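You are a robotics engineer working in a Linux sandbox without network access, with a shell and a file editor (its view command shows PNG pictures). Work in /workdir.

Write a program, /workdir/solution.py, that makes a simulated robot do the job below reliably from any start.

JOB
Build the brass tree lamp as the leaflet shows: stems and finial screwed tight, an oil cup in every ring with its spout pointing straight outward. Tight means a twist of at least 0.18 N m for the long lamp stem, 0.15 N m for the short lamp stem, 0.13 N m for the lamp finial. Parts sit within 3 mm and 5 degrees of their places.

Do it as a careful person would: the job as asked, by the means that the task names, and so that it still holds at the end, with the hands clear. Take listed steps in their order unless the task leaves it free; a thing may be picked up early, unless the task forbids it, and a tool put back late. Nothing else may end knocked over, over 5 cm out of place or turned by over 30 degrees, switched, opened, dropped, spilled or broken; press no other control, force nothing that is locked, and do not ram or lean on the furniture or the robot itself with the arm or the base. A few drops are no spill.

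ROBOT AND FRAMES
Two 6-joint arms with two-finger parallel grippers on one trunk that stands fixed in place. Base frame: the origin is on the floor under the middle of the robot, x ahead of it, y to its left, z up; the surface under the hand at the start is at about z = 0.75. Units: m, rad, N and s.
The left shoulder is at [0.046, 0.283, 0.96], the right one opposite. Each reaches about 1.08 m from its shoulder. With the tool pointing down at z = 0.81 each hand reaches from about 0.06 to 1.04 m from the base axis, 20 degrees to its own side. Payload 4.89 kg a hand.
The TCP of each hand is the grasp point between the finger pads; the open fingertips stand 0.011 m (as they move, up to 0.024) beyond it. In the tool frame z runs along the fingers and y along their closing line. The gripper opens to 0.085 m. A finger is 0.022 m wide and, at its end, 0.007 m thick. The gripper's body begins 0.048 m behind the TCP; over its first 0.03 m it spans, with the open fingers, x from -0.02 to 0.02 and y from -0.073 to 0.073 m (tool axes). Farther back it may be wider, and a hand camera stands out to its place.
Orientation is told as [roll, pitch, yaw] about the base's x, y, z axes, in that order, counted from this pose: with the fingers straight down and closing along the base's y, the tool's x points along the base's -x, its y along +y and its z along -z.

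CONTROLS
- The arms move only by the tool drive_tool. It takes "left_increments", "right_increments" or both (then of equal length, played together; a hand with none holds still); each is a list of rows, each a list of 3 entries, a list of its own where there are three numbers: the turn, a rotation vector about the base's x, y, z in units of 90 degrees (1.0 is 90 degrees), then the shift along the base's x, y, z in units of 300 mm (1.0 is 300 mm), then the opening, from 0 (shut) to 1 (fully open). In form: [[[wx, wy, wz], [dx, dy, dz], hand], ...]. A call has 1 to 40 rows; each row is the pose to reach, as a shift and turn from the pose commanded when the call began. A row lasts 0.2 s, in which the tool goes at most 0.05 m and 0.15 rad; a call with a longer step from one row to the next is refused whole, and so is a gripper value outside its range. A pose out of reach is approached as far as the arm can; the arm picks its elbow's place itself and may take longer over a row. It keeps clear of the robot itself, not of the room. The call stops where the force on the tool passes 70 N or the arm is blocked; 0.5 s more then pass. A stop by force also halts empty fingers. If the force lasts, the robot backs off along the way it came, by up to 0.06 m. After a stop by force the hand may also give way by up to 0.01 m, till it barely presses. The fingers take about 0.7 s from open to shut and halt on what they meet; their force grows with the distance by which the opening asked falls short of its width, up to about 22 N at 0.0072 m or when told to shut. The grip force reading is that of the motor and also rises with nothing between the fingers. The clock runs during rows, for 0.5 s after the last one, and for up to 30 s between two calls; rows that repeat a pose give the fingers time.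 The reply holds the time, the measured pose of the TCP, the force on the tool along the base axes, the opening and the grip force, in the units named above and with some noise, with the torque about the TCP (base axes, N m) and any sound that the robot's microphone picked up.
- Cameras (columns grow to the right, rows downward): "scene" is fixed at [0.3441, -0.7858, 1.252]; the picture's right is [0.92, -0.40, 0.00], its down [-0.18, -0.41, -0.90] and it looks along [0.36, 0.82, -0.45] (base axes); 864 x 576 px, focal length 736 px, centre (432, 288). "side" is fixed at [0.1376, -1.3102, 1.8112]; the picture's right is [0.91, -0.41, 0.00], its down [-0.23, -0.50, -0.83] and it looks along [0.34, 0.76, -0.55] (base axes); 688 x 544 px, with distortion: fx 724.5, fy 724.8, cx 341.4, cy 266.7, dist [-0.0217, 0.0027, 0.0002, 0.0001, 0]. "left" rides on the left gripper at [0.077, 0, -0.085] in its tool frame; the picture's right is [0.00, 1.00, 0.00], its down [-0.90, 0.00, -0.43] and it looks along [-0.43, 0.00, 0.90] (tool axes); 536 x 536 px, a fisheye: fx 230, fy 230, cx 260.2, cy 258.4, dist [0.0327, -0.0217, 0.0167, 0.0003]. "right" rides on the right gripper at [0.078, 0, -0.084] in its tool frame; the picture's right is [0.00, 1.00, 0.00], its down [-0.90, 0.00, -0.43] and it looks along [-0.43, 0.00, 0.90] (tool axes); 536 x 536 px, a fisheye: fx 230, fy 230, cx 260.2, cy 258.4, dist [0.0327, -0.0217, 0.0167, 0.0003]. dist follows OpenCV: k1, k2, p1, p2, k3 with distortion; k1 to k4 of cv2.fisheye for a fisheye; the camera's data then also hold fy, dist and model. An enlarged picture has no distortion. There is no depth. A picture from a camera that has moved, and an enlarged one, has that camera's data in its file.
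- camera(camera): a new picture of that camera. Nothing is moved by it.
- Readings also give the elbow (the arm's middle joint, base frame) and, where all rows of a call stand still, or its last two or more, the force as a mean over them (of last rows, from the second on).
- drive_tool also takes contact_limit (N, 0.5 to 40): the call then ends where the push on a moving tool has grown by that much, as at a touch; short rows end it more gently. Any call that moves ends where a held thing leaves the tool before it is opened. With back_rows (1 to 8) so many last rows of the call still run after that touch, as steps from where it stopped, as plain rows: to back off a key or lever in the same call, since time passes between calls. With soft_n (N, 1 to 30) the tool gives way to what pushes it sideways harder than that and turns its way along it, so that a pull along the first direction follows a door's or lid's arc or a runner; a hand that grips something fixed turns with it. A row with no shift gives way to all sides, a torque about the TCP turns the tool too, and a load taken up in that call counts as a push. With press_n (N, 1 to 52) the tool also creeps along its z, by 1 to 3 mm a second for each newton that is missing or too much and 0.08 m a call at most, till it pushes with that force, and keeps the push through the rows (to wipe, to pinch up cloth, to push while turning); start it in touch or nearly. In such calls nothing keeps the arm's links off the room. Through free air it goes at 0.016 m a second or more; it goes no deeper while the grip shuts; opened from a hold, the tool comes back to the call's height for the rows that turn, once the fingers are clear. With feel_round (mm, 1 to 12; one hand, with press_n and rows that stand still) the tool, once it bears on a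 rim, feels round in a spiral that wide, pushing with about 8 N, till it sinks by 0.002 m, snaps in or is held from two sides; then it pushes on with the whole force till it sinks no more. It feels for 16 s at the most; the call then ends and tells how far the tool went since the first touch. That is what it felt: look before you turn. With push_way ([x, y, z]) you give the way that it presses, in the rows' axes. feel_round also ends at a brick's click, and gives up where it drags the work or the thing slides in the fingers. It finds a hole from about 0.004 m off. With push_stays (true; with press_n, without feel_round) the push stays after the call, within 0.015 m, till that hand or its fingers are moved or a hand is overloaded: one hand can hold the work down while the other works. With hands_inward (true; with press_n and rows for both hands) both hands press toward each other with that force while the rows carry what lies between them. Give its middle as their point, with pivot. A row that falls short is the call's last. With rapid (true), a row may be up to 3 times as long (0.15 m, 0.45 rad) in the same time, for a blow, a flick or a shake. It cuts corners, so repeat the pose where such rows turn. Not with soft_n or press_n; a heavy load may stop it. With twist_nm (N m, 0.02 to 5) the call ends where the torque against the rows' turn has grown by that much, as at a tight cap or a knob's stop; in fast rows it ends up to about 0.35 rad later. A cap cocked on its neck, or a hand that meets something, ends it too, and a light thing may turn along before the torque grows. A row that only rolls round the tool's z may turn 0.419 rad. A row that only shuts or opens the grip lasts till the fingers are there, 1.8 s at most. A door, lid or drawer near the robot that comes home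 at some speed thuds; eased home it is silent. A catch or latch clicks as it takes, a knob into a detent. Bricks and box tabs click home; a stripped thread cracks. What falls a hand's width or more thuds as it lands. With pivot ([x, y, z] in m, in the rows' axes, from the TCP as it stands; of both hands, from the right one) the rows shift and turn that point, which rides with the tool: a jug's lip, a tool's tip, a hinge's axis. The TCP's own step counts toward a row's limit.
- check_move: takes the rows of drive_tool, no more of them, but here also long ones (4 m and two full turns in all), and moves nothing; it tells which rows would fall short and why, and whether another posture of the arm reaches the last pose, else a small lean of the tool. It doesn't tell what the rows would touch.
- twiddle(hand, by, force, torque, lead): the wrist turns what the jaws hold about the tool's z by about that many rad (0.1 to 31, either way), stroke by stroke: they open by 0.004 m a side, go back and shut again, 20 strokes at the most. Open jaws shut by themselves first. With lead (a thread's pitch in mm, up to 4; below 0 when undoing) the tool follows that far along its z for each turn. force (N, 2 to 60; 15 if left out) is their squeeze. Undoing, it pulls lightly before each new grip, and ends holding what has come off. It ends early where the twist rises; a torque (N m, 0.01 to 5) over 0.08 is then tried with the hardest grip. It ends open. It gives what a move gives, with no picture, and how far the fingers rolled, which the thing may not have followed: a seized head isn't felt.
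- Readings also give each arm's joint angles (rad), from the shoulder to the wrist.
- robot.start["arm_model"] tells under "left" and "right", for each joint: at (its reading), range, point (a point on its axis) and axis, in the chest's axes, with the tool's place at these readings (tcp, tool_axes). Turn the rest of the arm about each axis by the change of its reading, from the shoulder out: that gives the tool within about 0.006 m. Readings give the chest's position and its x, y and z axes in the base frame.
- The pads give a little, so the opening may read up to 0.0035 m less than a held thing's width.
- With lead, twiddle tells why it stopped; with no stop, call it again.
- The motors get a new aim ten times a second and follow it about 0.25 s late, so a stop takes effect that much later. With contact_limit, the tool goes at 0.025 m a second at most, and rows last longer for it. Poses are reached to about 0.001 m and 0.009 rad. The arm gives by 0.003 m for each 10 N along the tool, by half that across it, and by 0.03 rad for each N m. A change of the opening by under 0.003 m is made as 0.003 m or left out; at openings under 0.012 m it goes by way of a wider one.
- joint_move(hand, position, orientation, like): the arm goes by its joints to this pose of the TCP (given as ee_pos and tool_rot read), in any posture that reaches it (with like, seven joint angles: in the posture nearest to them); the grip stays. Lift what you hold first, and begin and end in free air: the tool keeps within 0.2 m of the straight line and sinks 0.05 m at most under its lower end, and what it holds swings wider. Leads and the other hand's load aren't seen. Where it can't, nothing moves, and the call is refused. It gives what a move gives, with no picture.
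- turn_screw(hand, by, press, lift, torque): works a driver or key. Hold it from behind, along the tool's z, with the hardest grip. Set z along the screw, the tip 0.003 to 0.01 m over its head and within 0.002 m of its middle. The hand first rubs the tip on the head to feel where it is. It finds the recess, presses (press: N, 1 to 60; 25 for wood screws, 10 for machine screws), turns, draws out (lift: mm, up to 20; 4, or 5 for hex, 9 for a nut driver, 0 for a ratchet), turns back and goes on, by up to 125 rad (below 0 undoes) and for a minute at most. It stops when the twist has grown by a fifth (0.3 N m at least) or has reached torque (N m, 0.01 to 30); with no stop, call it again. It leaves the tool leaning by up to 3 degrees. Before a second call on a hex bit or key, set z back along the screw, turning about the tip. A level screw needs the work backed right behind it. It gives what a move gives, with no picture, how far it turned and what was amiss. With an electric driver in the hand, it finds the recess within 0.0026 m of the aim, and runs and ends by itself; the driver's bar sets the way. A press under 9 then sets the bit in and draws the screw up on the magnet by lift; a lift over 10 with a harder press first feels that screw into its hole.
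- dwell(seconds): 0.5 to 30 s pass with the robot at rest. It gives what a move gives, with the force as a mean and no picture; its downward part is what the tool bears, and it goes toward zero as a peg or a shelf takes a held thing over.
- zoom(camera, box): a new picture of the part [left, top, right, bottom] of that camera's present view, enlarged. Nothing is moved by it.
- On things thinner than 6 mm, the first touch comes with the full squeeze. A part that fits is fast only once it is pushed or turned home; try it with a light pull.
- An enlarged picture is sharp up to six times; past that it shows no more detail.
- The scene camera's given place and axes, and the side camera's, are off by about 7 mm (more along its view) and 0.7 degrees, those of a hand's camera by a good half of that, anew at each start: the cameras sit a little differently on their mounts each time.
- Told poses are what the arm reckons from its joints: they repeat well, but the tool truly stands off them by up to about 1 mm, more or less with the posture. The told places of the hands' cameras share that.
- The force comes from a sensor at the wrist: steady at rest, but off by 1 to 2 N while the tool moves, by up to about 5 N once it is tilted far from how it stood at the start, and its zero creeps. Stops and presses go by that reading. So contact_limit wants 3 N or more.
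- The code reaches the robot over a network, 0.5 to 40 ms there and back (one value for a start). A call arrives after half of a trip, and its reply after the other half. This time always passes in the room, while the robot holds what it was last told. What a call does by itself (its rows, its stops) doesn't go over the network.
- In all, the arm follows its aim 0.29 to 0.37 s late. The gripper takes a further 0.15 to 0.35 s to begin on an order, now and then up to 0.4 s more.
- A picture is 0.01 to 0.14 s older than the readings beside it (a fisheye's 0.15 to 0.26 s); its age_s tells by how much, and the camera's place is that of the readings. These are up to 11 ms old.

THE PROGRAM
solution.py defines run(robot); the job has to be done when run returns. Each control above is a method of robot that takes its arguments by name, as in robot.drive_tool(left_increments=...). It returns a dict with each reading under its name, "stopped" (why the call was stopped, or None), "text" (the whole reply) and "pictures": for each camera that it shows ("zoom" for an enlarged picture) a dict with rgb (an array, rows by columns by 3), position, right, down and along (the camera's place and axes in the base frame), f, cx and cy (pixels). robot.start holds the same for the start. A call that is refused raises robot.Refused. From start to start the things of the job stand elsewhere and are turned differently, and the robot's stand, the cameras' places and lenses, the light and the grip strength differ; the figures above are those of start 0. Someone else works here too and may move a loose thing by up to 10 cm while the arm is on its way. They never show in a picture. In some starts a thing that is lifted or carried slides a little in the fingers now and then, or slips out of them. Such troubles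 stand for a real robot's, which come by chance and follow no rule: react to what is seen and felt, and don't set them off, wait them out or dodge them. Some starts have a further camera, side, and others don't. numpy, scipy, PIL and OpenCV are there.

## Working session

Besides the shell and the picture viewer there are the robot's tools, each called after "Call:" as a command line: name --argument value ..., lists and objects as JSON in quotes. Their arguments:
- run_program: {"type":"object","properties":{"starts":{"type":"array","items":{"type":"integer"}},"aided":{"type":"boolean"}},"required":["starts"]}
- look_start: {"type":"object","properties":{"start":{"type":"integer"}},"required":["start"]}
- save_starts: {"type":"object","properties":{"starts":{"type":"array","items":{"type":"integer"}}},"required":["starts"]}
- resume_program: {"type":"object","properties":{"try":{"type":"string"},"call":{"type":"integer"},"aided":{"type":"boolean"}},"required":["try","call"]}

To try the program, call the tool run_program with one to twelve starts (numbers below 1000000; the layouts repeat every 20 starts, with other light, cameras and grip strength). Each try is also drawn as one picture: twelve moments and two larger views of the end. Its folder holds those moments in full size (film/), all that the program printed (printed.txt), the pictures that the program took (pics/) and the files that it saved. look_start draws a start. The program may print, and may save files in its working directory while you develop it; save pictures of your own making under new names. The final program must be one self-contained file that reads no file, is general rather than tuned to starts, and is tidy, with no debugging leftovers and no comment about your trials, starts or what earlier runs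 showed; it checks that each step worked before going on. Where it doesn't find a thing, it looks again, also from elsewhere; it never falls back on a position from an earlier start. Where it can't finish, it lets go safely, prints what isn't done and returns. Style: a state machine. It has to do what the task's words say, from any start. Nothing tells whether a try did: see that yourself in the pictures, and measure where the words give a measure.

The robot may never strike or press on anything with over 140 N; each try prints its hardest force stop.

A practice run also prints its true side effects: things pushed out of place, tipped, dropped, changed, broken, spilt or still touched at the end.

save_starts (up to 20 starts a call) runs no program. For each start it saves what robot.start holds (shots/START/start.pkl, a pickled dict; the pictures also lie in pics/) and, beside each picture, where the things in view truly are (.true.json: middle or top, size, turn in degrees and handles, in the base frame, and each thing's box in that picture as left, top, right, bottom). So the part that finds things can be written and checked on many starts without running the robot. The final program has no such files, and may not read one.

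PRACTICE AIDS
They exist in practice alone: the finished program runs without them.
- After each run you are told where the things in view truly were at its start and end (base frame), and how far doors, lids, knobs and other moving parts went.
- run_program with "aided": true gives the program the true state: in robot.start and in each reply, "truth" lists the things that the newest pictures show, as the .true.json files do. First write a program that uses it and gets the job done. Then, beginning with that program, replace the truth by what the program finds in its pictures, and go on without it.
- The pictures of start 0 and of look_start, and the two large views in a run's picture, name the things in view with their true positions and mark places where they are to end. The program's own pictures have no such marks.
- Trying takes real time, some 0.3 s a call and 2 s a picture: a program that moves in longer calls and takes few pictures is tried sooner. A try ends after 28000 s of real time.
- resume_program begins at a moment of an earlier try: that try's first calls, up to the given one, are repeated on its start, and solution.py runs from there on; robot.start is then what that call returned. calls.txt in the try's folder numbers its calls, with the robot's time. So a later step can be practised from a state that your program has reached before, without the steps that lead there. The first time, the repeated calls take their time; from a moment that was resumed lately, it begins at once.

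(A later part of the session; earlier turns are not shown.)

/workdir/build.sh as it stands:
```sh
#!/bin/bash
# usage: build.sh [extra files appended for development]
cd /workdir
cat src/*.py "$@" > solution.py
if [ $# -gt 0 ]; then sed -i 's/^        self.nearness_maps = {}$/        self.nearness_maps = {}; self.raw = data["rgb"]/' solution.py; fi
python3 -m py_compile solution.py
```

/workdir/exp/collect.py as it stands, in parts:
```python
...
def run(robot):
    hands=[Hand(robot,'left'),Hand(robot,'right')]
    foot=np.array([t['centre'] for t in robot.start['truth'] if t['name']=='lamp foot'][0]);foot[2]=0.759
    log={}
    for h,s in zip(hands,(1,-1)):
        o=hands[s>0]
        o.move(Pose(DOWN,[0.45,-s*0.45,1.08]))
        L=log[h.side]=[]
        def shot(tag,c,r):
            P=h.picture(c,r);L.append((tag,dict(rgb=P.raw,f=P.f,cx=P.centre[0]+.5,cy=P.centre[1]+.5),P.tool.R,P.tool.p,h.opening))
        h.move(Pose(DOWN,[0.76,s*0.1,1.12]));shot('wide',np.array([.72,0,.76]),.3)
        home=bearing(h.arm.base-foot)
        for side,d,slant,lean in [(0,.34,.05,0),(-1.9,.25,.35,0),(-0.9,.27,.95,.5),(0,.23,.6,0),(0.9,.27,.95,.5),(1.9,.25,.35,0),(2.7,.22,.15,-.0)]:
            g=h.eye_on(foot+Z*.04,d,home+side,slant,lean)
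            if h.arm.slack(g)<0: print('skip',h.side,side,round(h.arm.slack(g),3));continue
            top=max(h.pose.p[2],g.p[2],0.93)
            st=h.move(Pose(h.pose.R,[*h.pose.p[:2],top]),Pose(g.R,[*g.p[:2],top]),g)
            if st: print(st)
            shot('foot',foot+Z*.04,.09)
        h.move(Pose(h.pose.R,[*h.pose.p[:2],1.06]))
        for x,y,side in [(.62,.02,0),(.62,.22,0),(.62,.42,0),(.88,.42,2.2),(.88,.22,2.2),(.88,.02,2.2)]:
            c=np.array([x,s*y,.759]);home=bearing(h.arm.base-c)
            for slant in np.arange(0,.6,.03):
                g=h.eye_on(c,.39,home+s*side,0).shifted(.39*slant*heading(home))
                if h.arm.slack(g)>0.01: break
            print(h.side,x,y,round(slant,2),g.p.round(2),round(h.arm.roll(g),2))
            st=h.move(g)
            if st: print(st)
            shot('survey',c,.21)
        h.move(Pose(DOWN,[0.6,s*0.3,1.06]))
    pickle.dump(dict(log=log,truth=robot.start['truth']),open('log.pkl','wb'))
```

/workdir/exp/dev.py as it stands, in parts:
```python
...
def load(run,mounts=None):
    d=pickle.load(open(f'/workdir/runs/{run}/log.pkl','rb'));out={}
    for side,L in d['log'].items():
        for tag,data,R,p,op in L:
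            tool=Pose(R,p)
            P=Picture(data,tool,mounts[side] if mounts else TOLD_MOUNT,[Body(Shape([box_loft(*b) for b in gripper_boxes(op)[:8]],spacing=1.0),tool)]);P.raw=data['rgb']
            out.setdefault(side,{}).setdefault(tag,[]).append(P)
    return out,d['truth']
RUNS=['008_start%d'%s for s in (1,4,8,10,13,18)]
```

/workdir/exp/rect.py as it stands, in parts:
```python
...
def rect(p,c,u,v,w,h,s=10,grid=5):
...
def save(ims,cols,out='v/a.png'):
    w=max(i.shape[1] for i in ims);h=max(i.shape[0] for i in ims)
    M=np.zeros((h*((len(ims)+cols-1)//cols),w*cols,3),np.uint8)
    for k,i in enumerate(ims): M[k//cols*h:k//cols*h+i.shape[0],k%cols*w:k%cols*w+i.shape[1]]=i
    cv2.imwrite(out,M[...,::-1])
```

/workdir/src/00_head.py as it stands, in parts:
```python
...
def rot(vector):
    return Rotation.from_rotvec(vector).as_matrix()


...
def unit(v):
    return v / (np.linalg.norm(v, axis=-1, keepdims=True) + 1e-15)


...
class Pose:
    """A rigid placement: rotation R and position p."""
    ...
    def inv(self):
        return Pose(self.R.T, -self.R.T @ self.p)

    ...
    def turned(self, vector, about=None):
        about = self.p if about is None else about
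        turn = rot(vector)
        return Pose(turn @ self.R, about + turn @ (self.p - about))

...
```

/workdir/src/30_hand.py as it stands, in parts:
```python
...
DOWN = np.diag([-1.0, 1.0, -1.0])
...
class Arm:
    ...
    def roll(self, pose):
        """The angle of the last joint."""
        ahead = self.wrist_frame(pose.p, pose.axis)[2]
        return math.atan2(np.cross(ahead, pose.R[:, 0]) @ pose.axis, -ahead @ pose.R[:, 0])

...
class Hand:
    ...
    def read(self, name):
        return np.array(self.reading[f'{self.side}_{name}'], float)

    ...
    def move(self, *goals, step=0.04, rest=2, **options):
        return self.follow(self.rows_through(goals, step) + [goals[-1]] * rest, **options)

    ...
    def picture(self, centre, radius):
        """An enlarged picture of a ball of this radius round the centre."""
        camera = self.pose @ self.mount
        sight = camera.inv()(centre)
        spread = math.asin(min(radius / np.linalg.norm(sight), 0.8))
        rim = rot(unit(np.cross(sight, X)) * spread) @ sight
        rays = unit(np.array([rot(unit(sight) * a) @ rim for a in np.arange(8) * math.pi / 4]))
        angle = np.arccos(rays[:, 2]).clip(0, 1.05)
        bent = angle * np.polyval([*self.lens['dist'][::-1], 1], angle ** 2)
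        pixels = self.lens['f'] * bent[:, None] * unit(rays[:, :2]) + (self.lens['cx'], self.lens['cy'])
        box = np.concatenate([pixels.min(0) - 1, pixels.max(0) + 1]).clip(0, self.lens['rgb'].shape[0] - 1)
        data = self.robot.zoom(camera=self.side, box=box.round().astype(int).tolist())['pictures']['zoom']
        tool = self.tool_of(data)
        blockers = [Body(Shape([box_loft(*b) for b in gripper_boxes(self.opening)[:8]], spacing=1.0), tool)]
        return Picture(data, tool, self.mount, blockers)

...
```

View /workdir/v/a.png

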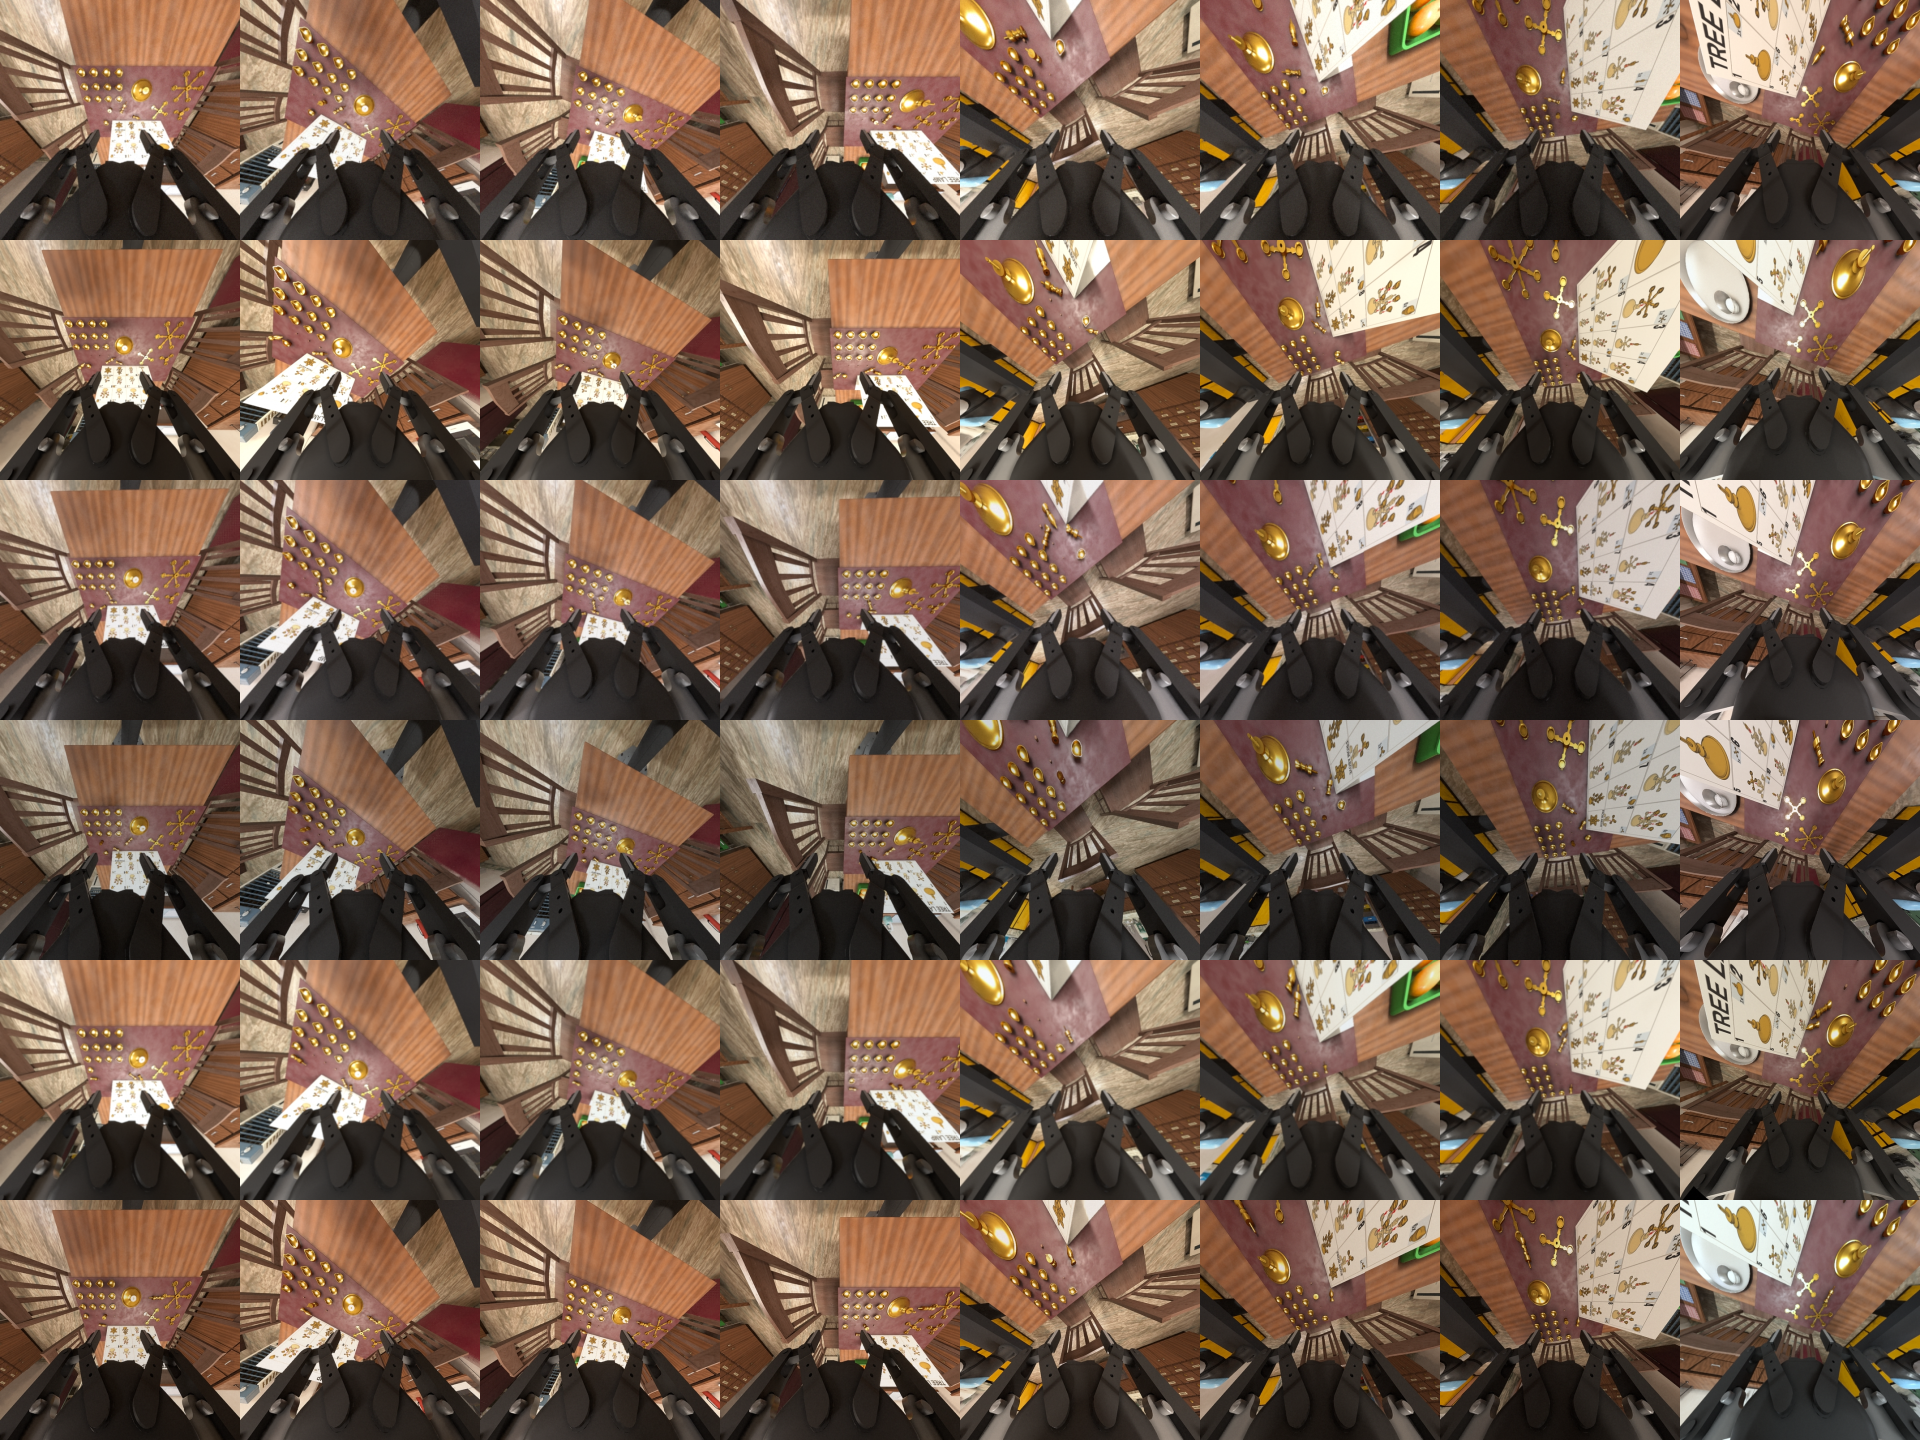

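```bash
cd /workdir && cat runs/008_start1/pics/000_right.json; echo; python3 - <<'E'
exec(open('exp/dev.py').read())
import json
lens=json.load(open('runs/008_start1/pics/000_right.json'))
D,T=load('008_start1')
def box_of(P,centre,radius):
    sight=P.camera.inv()(centre)
    spread = math.asin(min(radius / np.linalg.norm(sight), 0.8))
    rim = rot(unit(np.cross(sight, X)) * spread) @ sight
    rays = unit(np.array([rot(unit(sight) * a) @ rim for a in np.arange(8) * math.pi / 4]))
    angle = np.arccos(rays[:, 2]).clip(0, 1.05)
    bent = angle * np.polyval([*lens['dist'][::-1], 1], angle ** 2)
    pixels = lens['f'] * bent[:, None] * unit(rays[:, :2]) + (lens['cx'], lens['cy'])
    return np.concatenate([pixels.min(0) - 1, pixels.max(0) + 1]).clip(0, 535).round()
def un(px):
    d=(np.array(px)-(lens['cx'],lens['cy']))/lens['f'];r=np.linalg.norm(d,axis=-1,keepdims=True)
    a=np.linspace(0,1.55,500);th=np.interp(r,a*np.polyval([*lens['dist'][::-1],1],a*a),a);return d/r*np.tan(th)
items=[(P,np.array([x,-y,.759]),.21) for P,(x,y) in zip(D['right']['survey'],[(.62,.02),(.62,.22),(.62,.42),(.88,.42),(.88,.22),(.88,.02)])]+[(P,np.array([.67,.05,.799]),.09) for P in D['right']['foot']]
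for P,c,r in items:
    b=box_of(P,c,r);C=un([b[:2],b[2:],b[[0,3]],b[[2,1]]])
    mid=(b[:2]+b[2:])/2
    print(b,'f %.1f'%P.f,P.size,'win',-(P.centre+.5)/P.f,(P.size-P.centre-.5)/P.f,'corners',C.min(0),C.max(0),'mid',un(mid))
E
```

```text
{"position": [0.4669, -0.1332, 1.1712], "right": [0.0011, 1.0, 0.0002], "down": [0.9029, -0.0011, 0.4298], "along": [0.4298, -0.0002, -0.9029], "f": 230.0, "cx": 260.2, "cy": 258.4, "fy": 230.0, "dist": [0.0327, -0.0217, 0.0167, 0.0003], "model": "fisheye", "age_s": 0.192}
[123.  18. 398. 288.] f 125.0 [536 536] win [-2.142 -2.142] [2.146 2.146] corners [-1.112 -1.952] [1.119 0.146] mid [ 0.001 -0.49 ]
[123.  19. 398. 289.] f 125.0 [536 536] win [-2.142 -2.142] [2.146 2.146] corners [-1.106 -1.934] [1.113 0.151] mid [ 0.001 -0.485]
[123.  19. 398. 289.] f 125.0 [536 536] win [-2.142 -2.142] [2.146 2.146] corners [-1.106 -1.934] [1.113 0.151] mid [ 0.001 -0.485]
[123.  16. 399. 287.] f 125.0 [536 536] win [-2.142 -2.142] [2.146 2.146] corners [-1.124 -1.995] [1.142 0.141] mid [ 0.004 -0.498]
[120.  17. 396. 288.] f 125.0 [536 536] win [-2.142 -2.142] [2.146 2.146] corners [-1.153 -1.985] [1.102 0.146] mid [-0.01  -0.493]
[147.   9. 423. 271.] f 125.0 [536 536] win [-2.142 -2.142] [2.146 2.146] corners [-0.902 -2.317] [1.512 0.065] mid [ 0.118 -0.563]
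[196. 103. 325. 230.] f 776.9 [536 536] win [-0.346 -0.814] [ 0.344 -0.124] corners [-0.336 -0.813] [ 0.339 -0.127] mid [ 0.001 -0.42 ]
[174. 150. 346. 323.] f 632.0 [536 536] win [-0.428 -0.539] [0.421 0.309] corners [-0.423 -0.531] [0.42  0.301] mid [-0.001 -0.095]
[182. 181. 340. 339.] f 717.2 [536 536] win [-0.372 -0.368] [0.375 0.38 ] corners [-0.367 -0.363] [0.375 0.379] mid [0.003 0.007]
[166. 200. 355. 388.] f 552.3 [536 536] win [-0.483 -0.289] [0.487 0.682] corners [-0.483 -0.274] [0.487 0.666] mid [0.001 0.156]
[180. 181. 339. 340.] f 717.2 [536 536] win [-0.377 -0.368] [0.37 0.38] corners [-0.378 -0.363] [0.37  0.384] mid [-0.003  0.009]
[174. 150. 346. 322.] f 632.0 [536 536] win [-0.428 -0.539] [0.421 0.309] corners [-0.423 -0.531] [0.42  0.296] mid [-0.001 -0.098]
[160.  91. 360. 288.] f 475.2 [536 536] win [-0.559 -0.965] [0.569 0.163] corners [-0.565 -0.944] [0.563 0.137] mid [-0.001 -0.308]
```

```bash
cd /workdir && python3 - <<'E'
s=open('src/30_hand.py').read()
a=s.index("        camera = self.pose @ self.mount\n        sight");b=s.index("        data = self.robot.zoom(")
s=s[:a]+'''        sight = (self.pose @ self.mount).inv()(centre)
        aim = np.arctan2(sight[:2], sight[2]).clip(-0.8, 0.8)
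        spread = np.arcsin(np.clip(radius / np.hypot(sight[:2], sight[2]), 0.05, 0.9))
        left, top, right, bottom = np.tan(np.clip([aim - spread, aim + spread], -0.92, 0.92)).ravel()
        corners = np.array([(left, top), (right, top), (right, bottom), (left, bottom)])
        angle = np.arctan(np.linalg.norm(corners, axis=1, keepdims=True))
        bent = angle * np.polyval([*self.lens['dist'][::-1], 1], angle ** 2)
        u, v = np.sort(self.lens['f'] * bent * unit(corners) + (self.lens['cx'], self.lens['cy']), axis=0).T
        box = np.array([u[1], v[1], u[2], v[2]]).clip(0, self.lens['rgb'].shape[0] - 1)
'''+s[b:]
open('src/30_hand.py','w').write(s)
s=open('exp/collect.py').read()
s=s.replace("            print(h.side,x,y,round(slant,2),g.p.round(2),round(h.arm.roll(g),2))\n","")
s=s.replace("h.move(Pose(DOWN,[0.76,s*0.1,1.12]));shot('wide',np.array([.72,0,.76]),.3)","h.move(Pose(DOWN,[0.74,s*0.12,1.12]).turned(-Y*.3));shot('wide',np.array([.76,0,.76]),.3)")
s=s.replace("foot=np.array([t['centre'] for t in robot.start['truth'] if t['name']=='lamp foot'][0]);foot[2]=0.759","foot=np.array([t['centre'] for t in robot.start['truth'] if t['name']=='lamp foot'][0]);foot[2]=0.759")
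open('exp/collect.py','w').write(s)
E
./build.sh exp/collect.py; rm -rf runs/008_*
```

```text
(no output)
```

Call:
run_program --starts '[1,4,8,10,13,18]' --aided true

```text
start 1: the program ran to its end; ended at 135 s after 62 calls; force stops 0; side effects: none; picture: runs/009_start1/film.png
truly, at the start (base frame, m): lamp foot middle [0.67, 0.05, 0.81], turned -90.0 degrees; oil cup middle [0.575, -0.109, 0.772], turned -90.0 degrees; oil cup middle [0.575, -0.184, 0.772], turned -90.0 degrees; oil cup middle [0.575, -0.259, 0.772], turned -90.0 degrees; large lamp tier middle [0.65, 0.355, 0.767], turned 0.0 degrees; oil cup middle [0.649, -0.109, 0.772], turned -90.0 degrees; oil cup middle [0.649, -0.184, 0.772], turned -90.0 degrees; medium lamp tier middle [0.81, 0.215, 0.767], turned -70.0 degrees; oil cup middle [0.575, -0.334, 0.772], turned -90.0 degrees; oil cup middle [0.649, -0.259, 0.772], turned -90.0 degrees; oil cup middle [0.649, -0.334, 0.772], turned -90.0 degrees; oil cup middle [0.723, -0.109, 0.772], turned -90.0 degrees; small lamp tier middle [0.841, 0.398, 0.767], turned -75.0 degrees; oil cup middle [0.723, -0.184, 0.772], turned -90.0 degrees; oil cup middle [0.723, -0.259, 0.772], turned -90.0 degrees; oil cup middle [0.723, -0.334, 0.772], turned -90.0 degrees
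truly, at the end (base frame, m): lamp foot middle [0.67, 0.05, 0.81], turned -90.0 degrees; oil cup middle [0.575, -0.109, 0.772], turned -90.0 degrees; oil cup middle [0.575, -0.184, 0.772], turned -90.0 degrees; oil cup middle [0.575, -0.259, 0.772], turned -90.0 degrees; large lamp tier middle [0.65, 0.355, 0.767], turned 0.0 degrees; oil cup middle [0.649, -0.109, 0.772], turned -90.0 degrees; oil cup middle [0.649, -0.184, 0.772], turned -90.0 degrees; medium lamp tier middle [0.81, 0.215, 0.767], turned -70.0 degrees; oil cup middle [0.575, -0.334, 0.772], turned -90.0 degrees; oil cup middle [0.649, -0.259, 0.772], turned -90.0 degrees; oil cup middle [0.649, -0.334, 0.772], turned -90.0 degrees; oil cup middle [0.723, -0.109, 0.772], turned -90.0 degrees; small lamp tier middle [0.841, 0.398, 0.767], turned -75.0 degrees; oil cup middle [0.723, -0.184, 0.772], turned -90.0 degrees; oil cup middle [0.723, -0.259, 0.772], turned -90.0 degrees; oil cup middle [0.723, -0.334, 0.772], turned -90.0 degrees

start 4: the program ran to its end; ended at 126 s after 58 calls; force stops 0; side effects: none; picture: runs/009_start4/film.png
truly, at the start (base frame, m): lamp foot middle [0.769, -0.071, 0.81], turned 90.0 degrees; oil cup middle [0.625, -0.209, 0.772], turned -90.0 degrees; oil cup middle [0.625, -0.284, 0.772], turned -90.0 degrees; oil cup middle [0.625, -0.359, 0.772], turned -90.0 degrees; large lamp tier middle [0.7, 0.255, 0.767], turned 0.0 degrees; oil cup middle [0.699, -0.209, 0.772], turned -90.0 degrees; oil cup middle [0.699, -0.284, 0.772], turned -90.0 degrees; medium lamp tier middle [0.86, 0.115, 0.767], turned -70.0 degrees; oil cup middle [0.625, -0.434, 0.772], turned -90.0 degrees; oil cup middle [0.699, -0.359, 0.772], turned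 -90.0 degrees; oil cup middle [0.699, -0.434, 0.772], turned -90.0 degrees; oil cup middle [0.773, -0.209, 0.772], turned -90.0 degrees; small lamp tier middle [0.891, 0.298, 0.767], turned -75.0 degrees; oil cup middle [0.773, -0.284, 0.772], turned -90.0 degrees; oil cup middle [0.773, -0.359, 0.772], turned -90.0 degrees; oil cup middle [0.773, -0.434, 0.772], turned -90.0 degrees
truly, at the end (base frame, m): lamp foot middle [0.769, -0.071, 0.81], turned 90.0 degrees; oil cup middle [0.625, -0.209, 0.772], turned -90.0 degrees; oil cup middle [0.625, -0.284, 0.772], turned -90.0 degrees; oil cup middle [0.625, -0.359, 0.772], turned -90.0 degrees; large lamp tier middle [0.7, 0.255, 0.767], turned 0.0 degrees; oil cup middle [0.699, -0.209, 0.772], turned -90.0 degrees; oil cup middle [0.699, -0.284, 0.772], turned -90.0 degrees; medium lamp tier middle [0.86, 0.115, 0.767], turned -70.0 degrees; oil cup middle [0.625, -0.434, 0.772], turned -90.0 degrees; oil cup middle [0.699, -0.359, 0.772], turned -90.0 degrees; oil cup middle [0.699, -0.434, 0.772], turned -90.0 degrees; oil cup middle [0.773, -0.209, 0.772], turned -90.0 degrees; small lamp tier middle [0.891, 0.298, 0.767], turned -75.0 degrees; oil cup middle [0.773, -0.284, 0.772], turned -90.0 degrees; oil cup middle [0.773, -0.359, 0.772], turned -90.0 degrees; oil cup middle [0.773, -0.434, 0.772], turned -90.0 degrees
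skip left 0 -0.068
skip right 0 -0.001

start 8: the program ran to its end; ended at 132 s after 62 calls; force stops 0; side effects: none; picture: runs/009_start8/film.png
truly, at the start (base frame, m): lamp foot middle [0.72, 0.0, 0.81], turned -90.0 degrees; oil cup middle [0.625, -0.159, 0.772], turned -90.0 degrees; oil cup middle [0.625, -0.234, 0.772], turned -90.0 degrees; oil cup middle [0.625, -0.309, 0.772], turned -90.0 degrees; large lamp tier middle [0.7, 0.305, 0.767], turned 0.0 degrees; oil cup middle [0.699, -0.159, 0.772], turned -90.0 degrees; oil cup middle [0.699, -0.234, 0.772], turned -90.0 degrees; medium lamp tier middle [0.86, 0.165, 0.767], turned -70.0 degrees; oil cup middle [0.625, -0.384, 0.772], turned -90.0 degrees; oil cup middle [0.699, -0.309, 0.772], turned -90.0 degrees; oil cup middle [0.699, -0.384, 0.772], turned -90.0 degrees; oil cup middle [0.773, -0.159, 0.772], turned -90.0 degrees; small lamp tier middle [0.891, 0.348, 0.767], turned -75.0 degrees; oil cup middle [0.772, -0.236, 0.772], turned -94.0 degrees; oil cup middle [0.773, -0.309, 0.772], turned -90.0 degrees; oil cup middle [0.773, -0.384, 0.772], turned -90.0 degrees
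truly, at the end (base frame, m): lamp foot middle [0.72, 0.0, 0.81], turned -90.0 degrees; oil cup middle [0.625, -0.159, 0.772], turned -90.0 degrees; oil cup middle [0.625, -0.234, 0.772], turned -90.0 degrees; oil cup middle [0.625, -0.309, 0.772], turned -90.0 degrees; large lamp tier middle [0.7, 0.305, 0.767], turned 0.0 degrees; oil cup middle [0.699, -0.159, 0.772], turned -90.0 degrees; oil cup middle [0.699, -0.234, 0.772], turned -90.0 degrees; medium lamp tier middle [0.86, 0.165, 0.767], turned -70.0 degrees; oil cup middle [0.625, -0.384, 0.772], turned -90.0 degrees; oil cup middle [0.699, -0.309, 0.772], turned -90.0 degrees; oil cup middle [0.699, -0.384, 0.772], turned -90.0 degrees; oil cup middle [0.773, -0.159, 0.772], turned -90.0 degrees; small lamp tier middle [0.891, 0.348, 0.767], turned -75.0 degrees; oil cup middle [0.772, -0.236, 0.772], turned -94.0 degrees; oil cup middle [0.773, -0.309, 0.772], turned -90.0 degrees; oil cup middle [0.773, -0.384, 0.772], turned -90.0 degrees

start 10: the program ran to its end; ended at 129 s after 58 calls; force stops 0; side effects: none; picture: runs/009_start10/film.png
truly, at the start (base frame, m): lamp foot middle [0.77, 0.05, 0.81], turned -90.0 degrees; oil cup middle [0.675, -0.109, 0.772], turned -90.0 degrees; oil cup middle [0.675, -0.184, 0.772], turned -90.0 degrees; oil cup middle [0.675, -0.259, 0.772], turned -90.0 degrees; large lamp tier middle [0.75, 0.355, 0.767], turned 0.0 degrees; oil cup middle [0.749, -0.109, 0.772], turned -90.0 degrees; oil cup middle [0.749, -0.184, 0.772], turned -90.0 degrees; medium lamp tier middle [0.91, 0.215, 0.767], turned -70.0 degrees; oil cup middle [0.675, -0.334, 0.772], turned -90.0 degrees; oil cup middle [0.749, -0.259, 0.772], turned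 -90.0 degrees; oil cup middle [0.749, -0.334, 0.772], turned -90.0 degrees; oil cup middle [0.823, -0.109, 0.772], turned -90.0 degrees; small lamp tier middle [0.941, 0.398, 0.767], turned -75.0 degrees; oil cup middle [0.823, -0.184, 0.772], turned -90.0 degrees; oil cup middle [0.823, -0.259, 0.772], turned -90.0 degrees; oil cup middle [0.823, -0.334, 0.772], turned -90.0 degrees
truly, at the end (base frame, m): lamp foot middle [0.77, 0.05, 0.81], turned -90.0 degrees; oil cup middle [0.675, -0.109, 0.772], turned -90.0 degrees; oil cup middle [0.675, -0.184, 0.772], turned -90.0 degrees; oil cup middle [0.675, -0.259, 0.772], turned -90.0 degrees; large lamp tier middle [0.75, 0.355, 0.767], turned 0.0 degrees; oil cup middle [0.749, -0.109, 0.772], turned -90.0 degrees; oil cup middle [0.749, -0.184, 0.772], turned -90.0 degrees; medium lamp tier middle [0.91, 0.215, 0.767], turned -70.0 degrees; oil cup middle [0.675, -0.334, 0.772], turned -90.0 degrees; oil cup middle [0.749, -0.259, 0.772], turned -90.0 degrees; oil cup middle [0.749, -0.334, 0.772], turned -90.0 degrees; oil cup middle [0.823, -0.109, 0.772], turned -90.0 degrees; small lamp tier middle [0.941, 0.398, 0.767], turned -75.0 degrees; oil cup middle [0.823, -0.184, 0.772], turned -90.0 degrees; oil cup middle [0.823, -0.259, 0.772], turned -90.0 degrees; oil cup middle [0.823, -0.334, 0.772], turned -90.0 degrees
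skip left 0 -0.011
skip right 0 -0.058

start 13: the program ran to its end; ended at 131 s after 60 calls; force stops 0; side effects: none; picture: runs/009_start13/film.png
truly, at the start (base frame, m): lamp foot middle [0.72, 0.035, 0.81], turned -165.0 degrees; oil cup middle [0.575, -0.109, 0.772], turned -90.0 degrees; oil cup middle [0.575, -0.184, 0.772], turned -90.0 degrees; oil cup middle [0.575, -0.259, 0.772], turned -90.0 degrees; large lamp tier middle [0.65, 0.355, 0.767], turned 0.0 degrees; oil cup middle [0.649, -0.109, 0.772], turned -90.0 degrees; oil cup middle [0.649, -0.184, 0.772], turned -90.0 degrees; medium lamp tier middle [0.81, 0.215, 0.767], turned -70.0 degrees; oil cup middle [0.575, -0.334, 0.772], turned -90.0 degrees; oil cup middle [0.649, -0.259, 0.772], turned -90.0 degrees; oil cup middle [0.649, -0.334, 0.772], turned -90.0 degrees; oil cup middle [0.723, -0.109, 0.772], turned -90.0 degrees; small lamp tier middle [0.841, 0.398, 0.767], turned -75.0 degrees; oil cup middle [0.723, -0.184, 0.772], turned -90.0 degrees; oil cup middle [0.723, -0.259, 0.772], turned -90.0 degrees; oil cup middle [0.723, -0.334, 0.772], turned -90.0 degrees
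truly, at the end (base frame, m): lamp foot middle [0.72, 0.035, 0.81], turned -165.0 degrees; oil cup middle [0.575, -0.109, 0.772], turned -90.0 degrees; oil cup middle [0.575, -0.184, 0.772], turned -90.0 degrees; oil cup middle [0.575, -0.259, 0.772], turned -90.0 degrees; large lamp tier middle [0.65, 0.355, 0.767], turned 0.0 degrees; oil cup middle [0.649, -0.109, 0.772], turned -90.0 degrees; oil cup middle [0.649, -0.184, 0.772], turned -90.0 degrees; medium lamp tier middle [0.81, 0.215, 0.767], turned -70.0 degrees; oil cup middle [0.575, -0.334, 0.772], turned -90.0 degrees; oil cup middle [0.649, -0.259, 0.772], turned -90.0 degrees; oil cup middle [0.649, -0.334, 0.772], turned -90.0 degrees; oil cup middle [0.723, -0.109, 0.772], turned -90.0 degrees; small lamp tier middle [0.841, 0.398, 0.767], turned -75.0 degrees; oil cup middle [0.723, -0.184, 0.772], turned -90.0 degrees; oil cup middle [0.723, -0.259, 0.772], turned -90.0 degrees; oil cup middle [0.723, -0.334, 0.772], turned -90.0 degrees
skip right 0 -0.012

start 18: the program ran to its end; ended at 134 s after 62 calls; force stops 0; side effects: none; picture: runs/009_start18/film.png
truly, at the start (base frame, m): lamp foot middle [0.71, -0.019, 0.81], turned -80.0 degrees; oil cup middle [0.625, -0.159, 0.772], turned -90.0 degrees; oil cup middle [0.625, -0.234, 0.772], turned -90.0 degrees; oil cup middle [0.625, -0.309, 0.772], turned -90.0 degrees; large lamp tier middle [0.7, 0.306, 0.767], turned -1.0 degrees; oil cup middle [0.699, -0.159, 0.772], turned -90.0 degrees; oil cup middle [0.699, -0.234, 0.772], turned -90.0 degrees; medium lamp tier middle [0.86, 0.165, 0.767], turned -70.0 degrees; oil cup middle [0.625, -0.384, 0.772], turned -90.0 degrees; oil cup middle [0.699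, -0.309, 0.772], turned -90.0 degrees; oil cup middle [0.699, -0.384, 0.772], turned -90.0 degrees; oil cup middle [0.773, -0.159, 0.772], turned -90.0 degrees; small lamp tier middle [0.891, 0.348, 0.767], turned -75.0 degrees; oil cup middle [0.773, -0.234, 0.772], turned -90.0 degrees; oil cup middle [0.773, -0.309, 0.772], turned -90.0 degrees; oil cup middle [0.773, -0.384, 0.772], turned -90.0 degrees
truly, at the end (base frame, m): lamp foot middle [0.71, -0.019, 0.81], turned -80.0 degrees; oil cup middle [0.625, -0.159, 0.772], turned -90.0 degrees; oil cup middle [0.625, -0.234, 0.772], turned -90.0 degrees; oil cup middle [0.625, -0.309, 0.772], turned -90.0 degrees; large lamp tier middle [0.7, 0.306, 0.767], turned -1.0 degrees; oil cup middle [0.699, -0.159, 0.772], turned -90.0 degrees; oil cup middle [0.699, -0.234, 0.772], turned -90.0 degrees; medium lamp tier middle [0.86, 0.165, 0.767], turned -70.0 degrees; oil cup middle [0.625, -0.384, 0.772], turned -90.0 degrees; oil cup middle [0.699, -0.309, 0.772], turned -90.0 degrees; oil cup middle [0.699, -0.384, 0.772], turned -90.0 degrees; oil cup middle [0.773, -0.159, 0.772], turned -90.0 degrees; small lamp tier middle [0.891, 0.348, 0.767], turned -75.0 degrees; oil cup middle [0.773, -0.234, 0.772], turned -90.0 degrees; oil cup middle [0.773, -0.309, 0.772], turned -90.0 degrees; oil cup middle [0.773, -0.384, 0.772], turned -90.0 degrees
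```

```bash
cd /workdir && sed -i "s/008_start/009_start/" exp/dev.py && python3 - <<'E'
exec(open('exp/dev.py').read())
ims=[]
for r in RUNS[:4]:
    D,T=load(r)
    ims+=[cv2.resize(P.raw,(240,240),interpolation=cv2.INTER_AREA) for P in D['right']['wide']+D['right']['survey']+D['left']['survey'][4:5]]
rect.save(ims,8)
E
```

```text
(no output)
```

View /workdir/v/a.png

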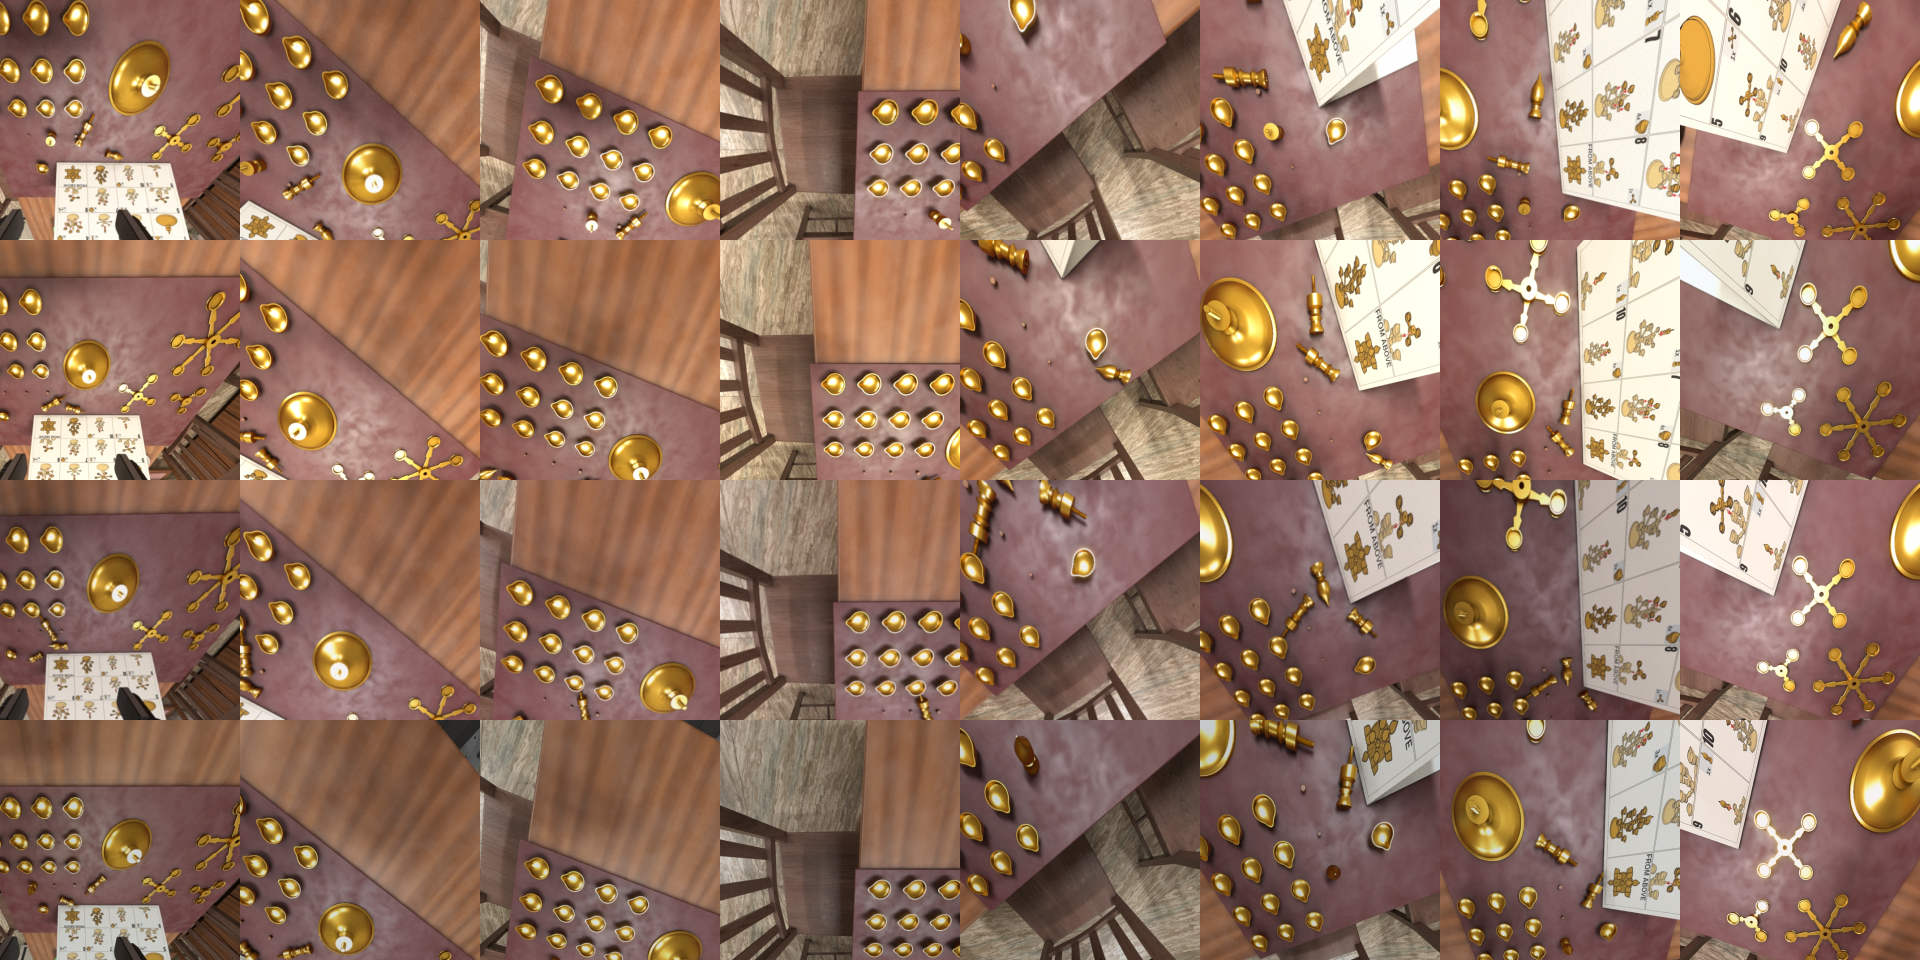

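```bash
cd /workdir && cat exp/m2.py | head -50; python3 - <<'E'
exec(open('exp/dev.py').read())
ims=[]
for r in RUNS:
    D,T=load(r)
    for P in [D['right']['wide'][0],D['right']['survey'][4],D['left']['survey'][4]]:
        R,G,B=cv2.split(P.rgb)
        y=(G-B)/(R+10)
        m=np.maximum(np.clip((y-.1)/.25,0,1),np.clip((G-205)/35,0,1))
        mat=(y<.11)&((R-G)/(R+10)>.1)
        ims.append(cv2.resize(np.dstack([m*255,m*255,np.maximum(m*255,mat*120)]).astype(np.uint8),(300,300),interpolation=cv2.INTER_AREA))
rect.save(ims,6)
E
```

```text
exec(open('/workdir/exp/dev.py').read())
from scipy.optimize import least_squares
L=pickle.load(open('exp/log5.pkl','rb'))
def cup(q):
    R,Ri,H,zc,rb,zb,rf,zf,tip,w,lift,rin,zin,low=q
    prof=[(0,0),(rf,0),(rf,zf),(rb,zb),(R,zc),(R,H),(Ri,H),(rin,zin),(9,11),(0,10)]
    share=np.array([0,0,0,0,low,1,1,low,0,0])[:,None]
    l=lathe(prof,48);a=wrap(np.arange(48)*2*math.pi/48)
    bump=np.exp(-(a/w)**2)
    l[...,:2]*=(1+tip*share*bump)[...,None]; l[...,2]+=lift*MM*(share==1)*bump
    return [l]
q0=np.array([20,18.3,25,17,13,9,10,7,.43,.3,.5,16.6,17.5,.4]);sp=np.array([1,1,1,1,1,1,1,1,.05,.05,1,1,1,.2])
S=Shape(cup(q0),crease=50*DEG)
pics=[oldpic(e) for e in L['right'][:11]]
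cups=[Body(S,upright([.575+.074*i,-.109+.0045-.075*j,.759],-math.pi/2)) for i in range(3) for j in range(3)]
obs=[]
for P in pics:
    for k,b in enumerate(cups):
        if P.holds(P.project(b.middle),40):
            bb=search([P],b,[b.pose],lattice(P.camera.R.T[:2],8*MM,1*MM),1*MM)
            bb=refine([P],bb,[.01,.01,.01,0,0,.02])
            if agreement([P],bb)>.4: obs.append((P,k,P.project(bb.pose([0,0,.025]))))
def f(x):
    m=NOM@Pose(rot(x[3:6]),x[:3])
    return np.concatenate([P.project(cups[k].pose([0,0,.025])+x[6:9],P.tool@m)-u for P,k,u in obs])
r=least_squares(f,np.zeros(9),loss='soft_l1');x0=r.x;print(x0*1000,np.median(abs(r.fun)),len(obs))
n=len(cups)
def arrange(x):
    y=x[:6]+x0[:6];s=morph(S,cup(q0+x[7+3*n:]))
    return [Body(s,upright(b.pose.p+x0[6:9]+[x[7+3*k],x[8+3*k],x[6]],b.pose.yaw+x[9+3*k])) for k,b in enumerate(cups)],NOM@Pose(rot(y[3:6]),y[:3])
x=adjust(pics,arrange,[.01]*7+[.002,.002,.02]*n+list(sp),list(REACHES)+[.4*MM]*5)
bs,m=arrange(x)
for P in pics:P.camera=P.tool@m
print((x[:6]+x0[:6])*1000,q0+x[7+3*n:]);print(np.array([list(b.pose.p*1000)+[b.pose.yaw/DEG] for b in bs]))
for P in pics:
    c=P.camera.R
    y=adjust([P],lambda y:([b.at(b.pose.shifted(c@y)) for b in bs],None),[.002]*3,REACHES[2:]);print(y*1000,end=' ')
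pickle.dump((m.R,m.p,bs[0].pose.p),open('exp/right5.pkl','wb'))
X_=aspic(pics[9]);c=bs[4].pose.p
ims=[overlay(pics[i],bs) for i in (9,10)]+[rect.rect(X_,c+[0,-.005,.025],-Y,X,56,56,10)]
R,p,o=pickle.load(open('exp/left5.pkl','rb'));ml=Pose(R,p)
lp=[oldpic(e,ml) for e in L['left']]
P=lp[17];c=np.array([.669,.0493,.759]);d=unit((P.camera.p-c)*[1,1,0])
ims+=[rect.rect(aspic(P),c+[0,0,.075],np.cross(Z,d),Z,56,56,10),rect.rect(aspic(lp[16]),c+[0.0,0,.04]+np.cross(Z,d)*.04,np.cross(Z,d),Z,112,112,5,10)]
ims+=[rect.rect(aspic(lp[0]),o+[0,.05,.006],Y,-X,112,112,5,10)]
rect.save(ims,3)
```

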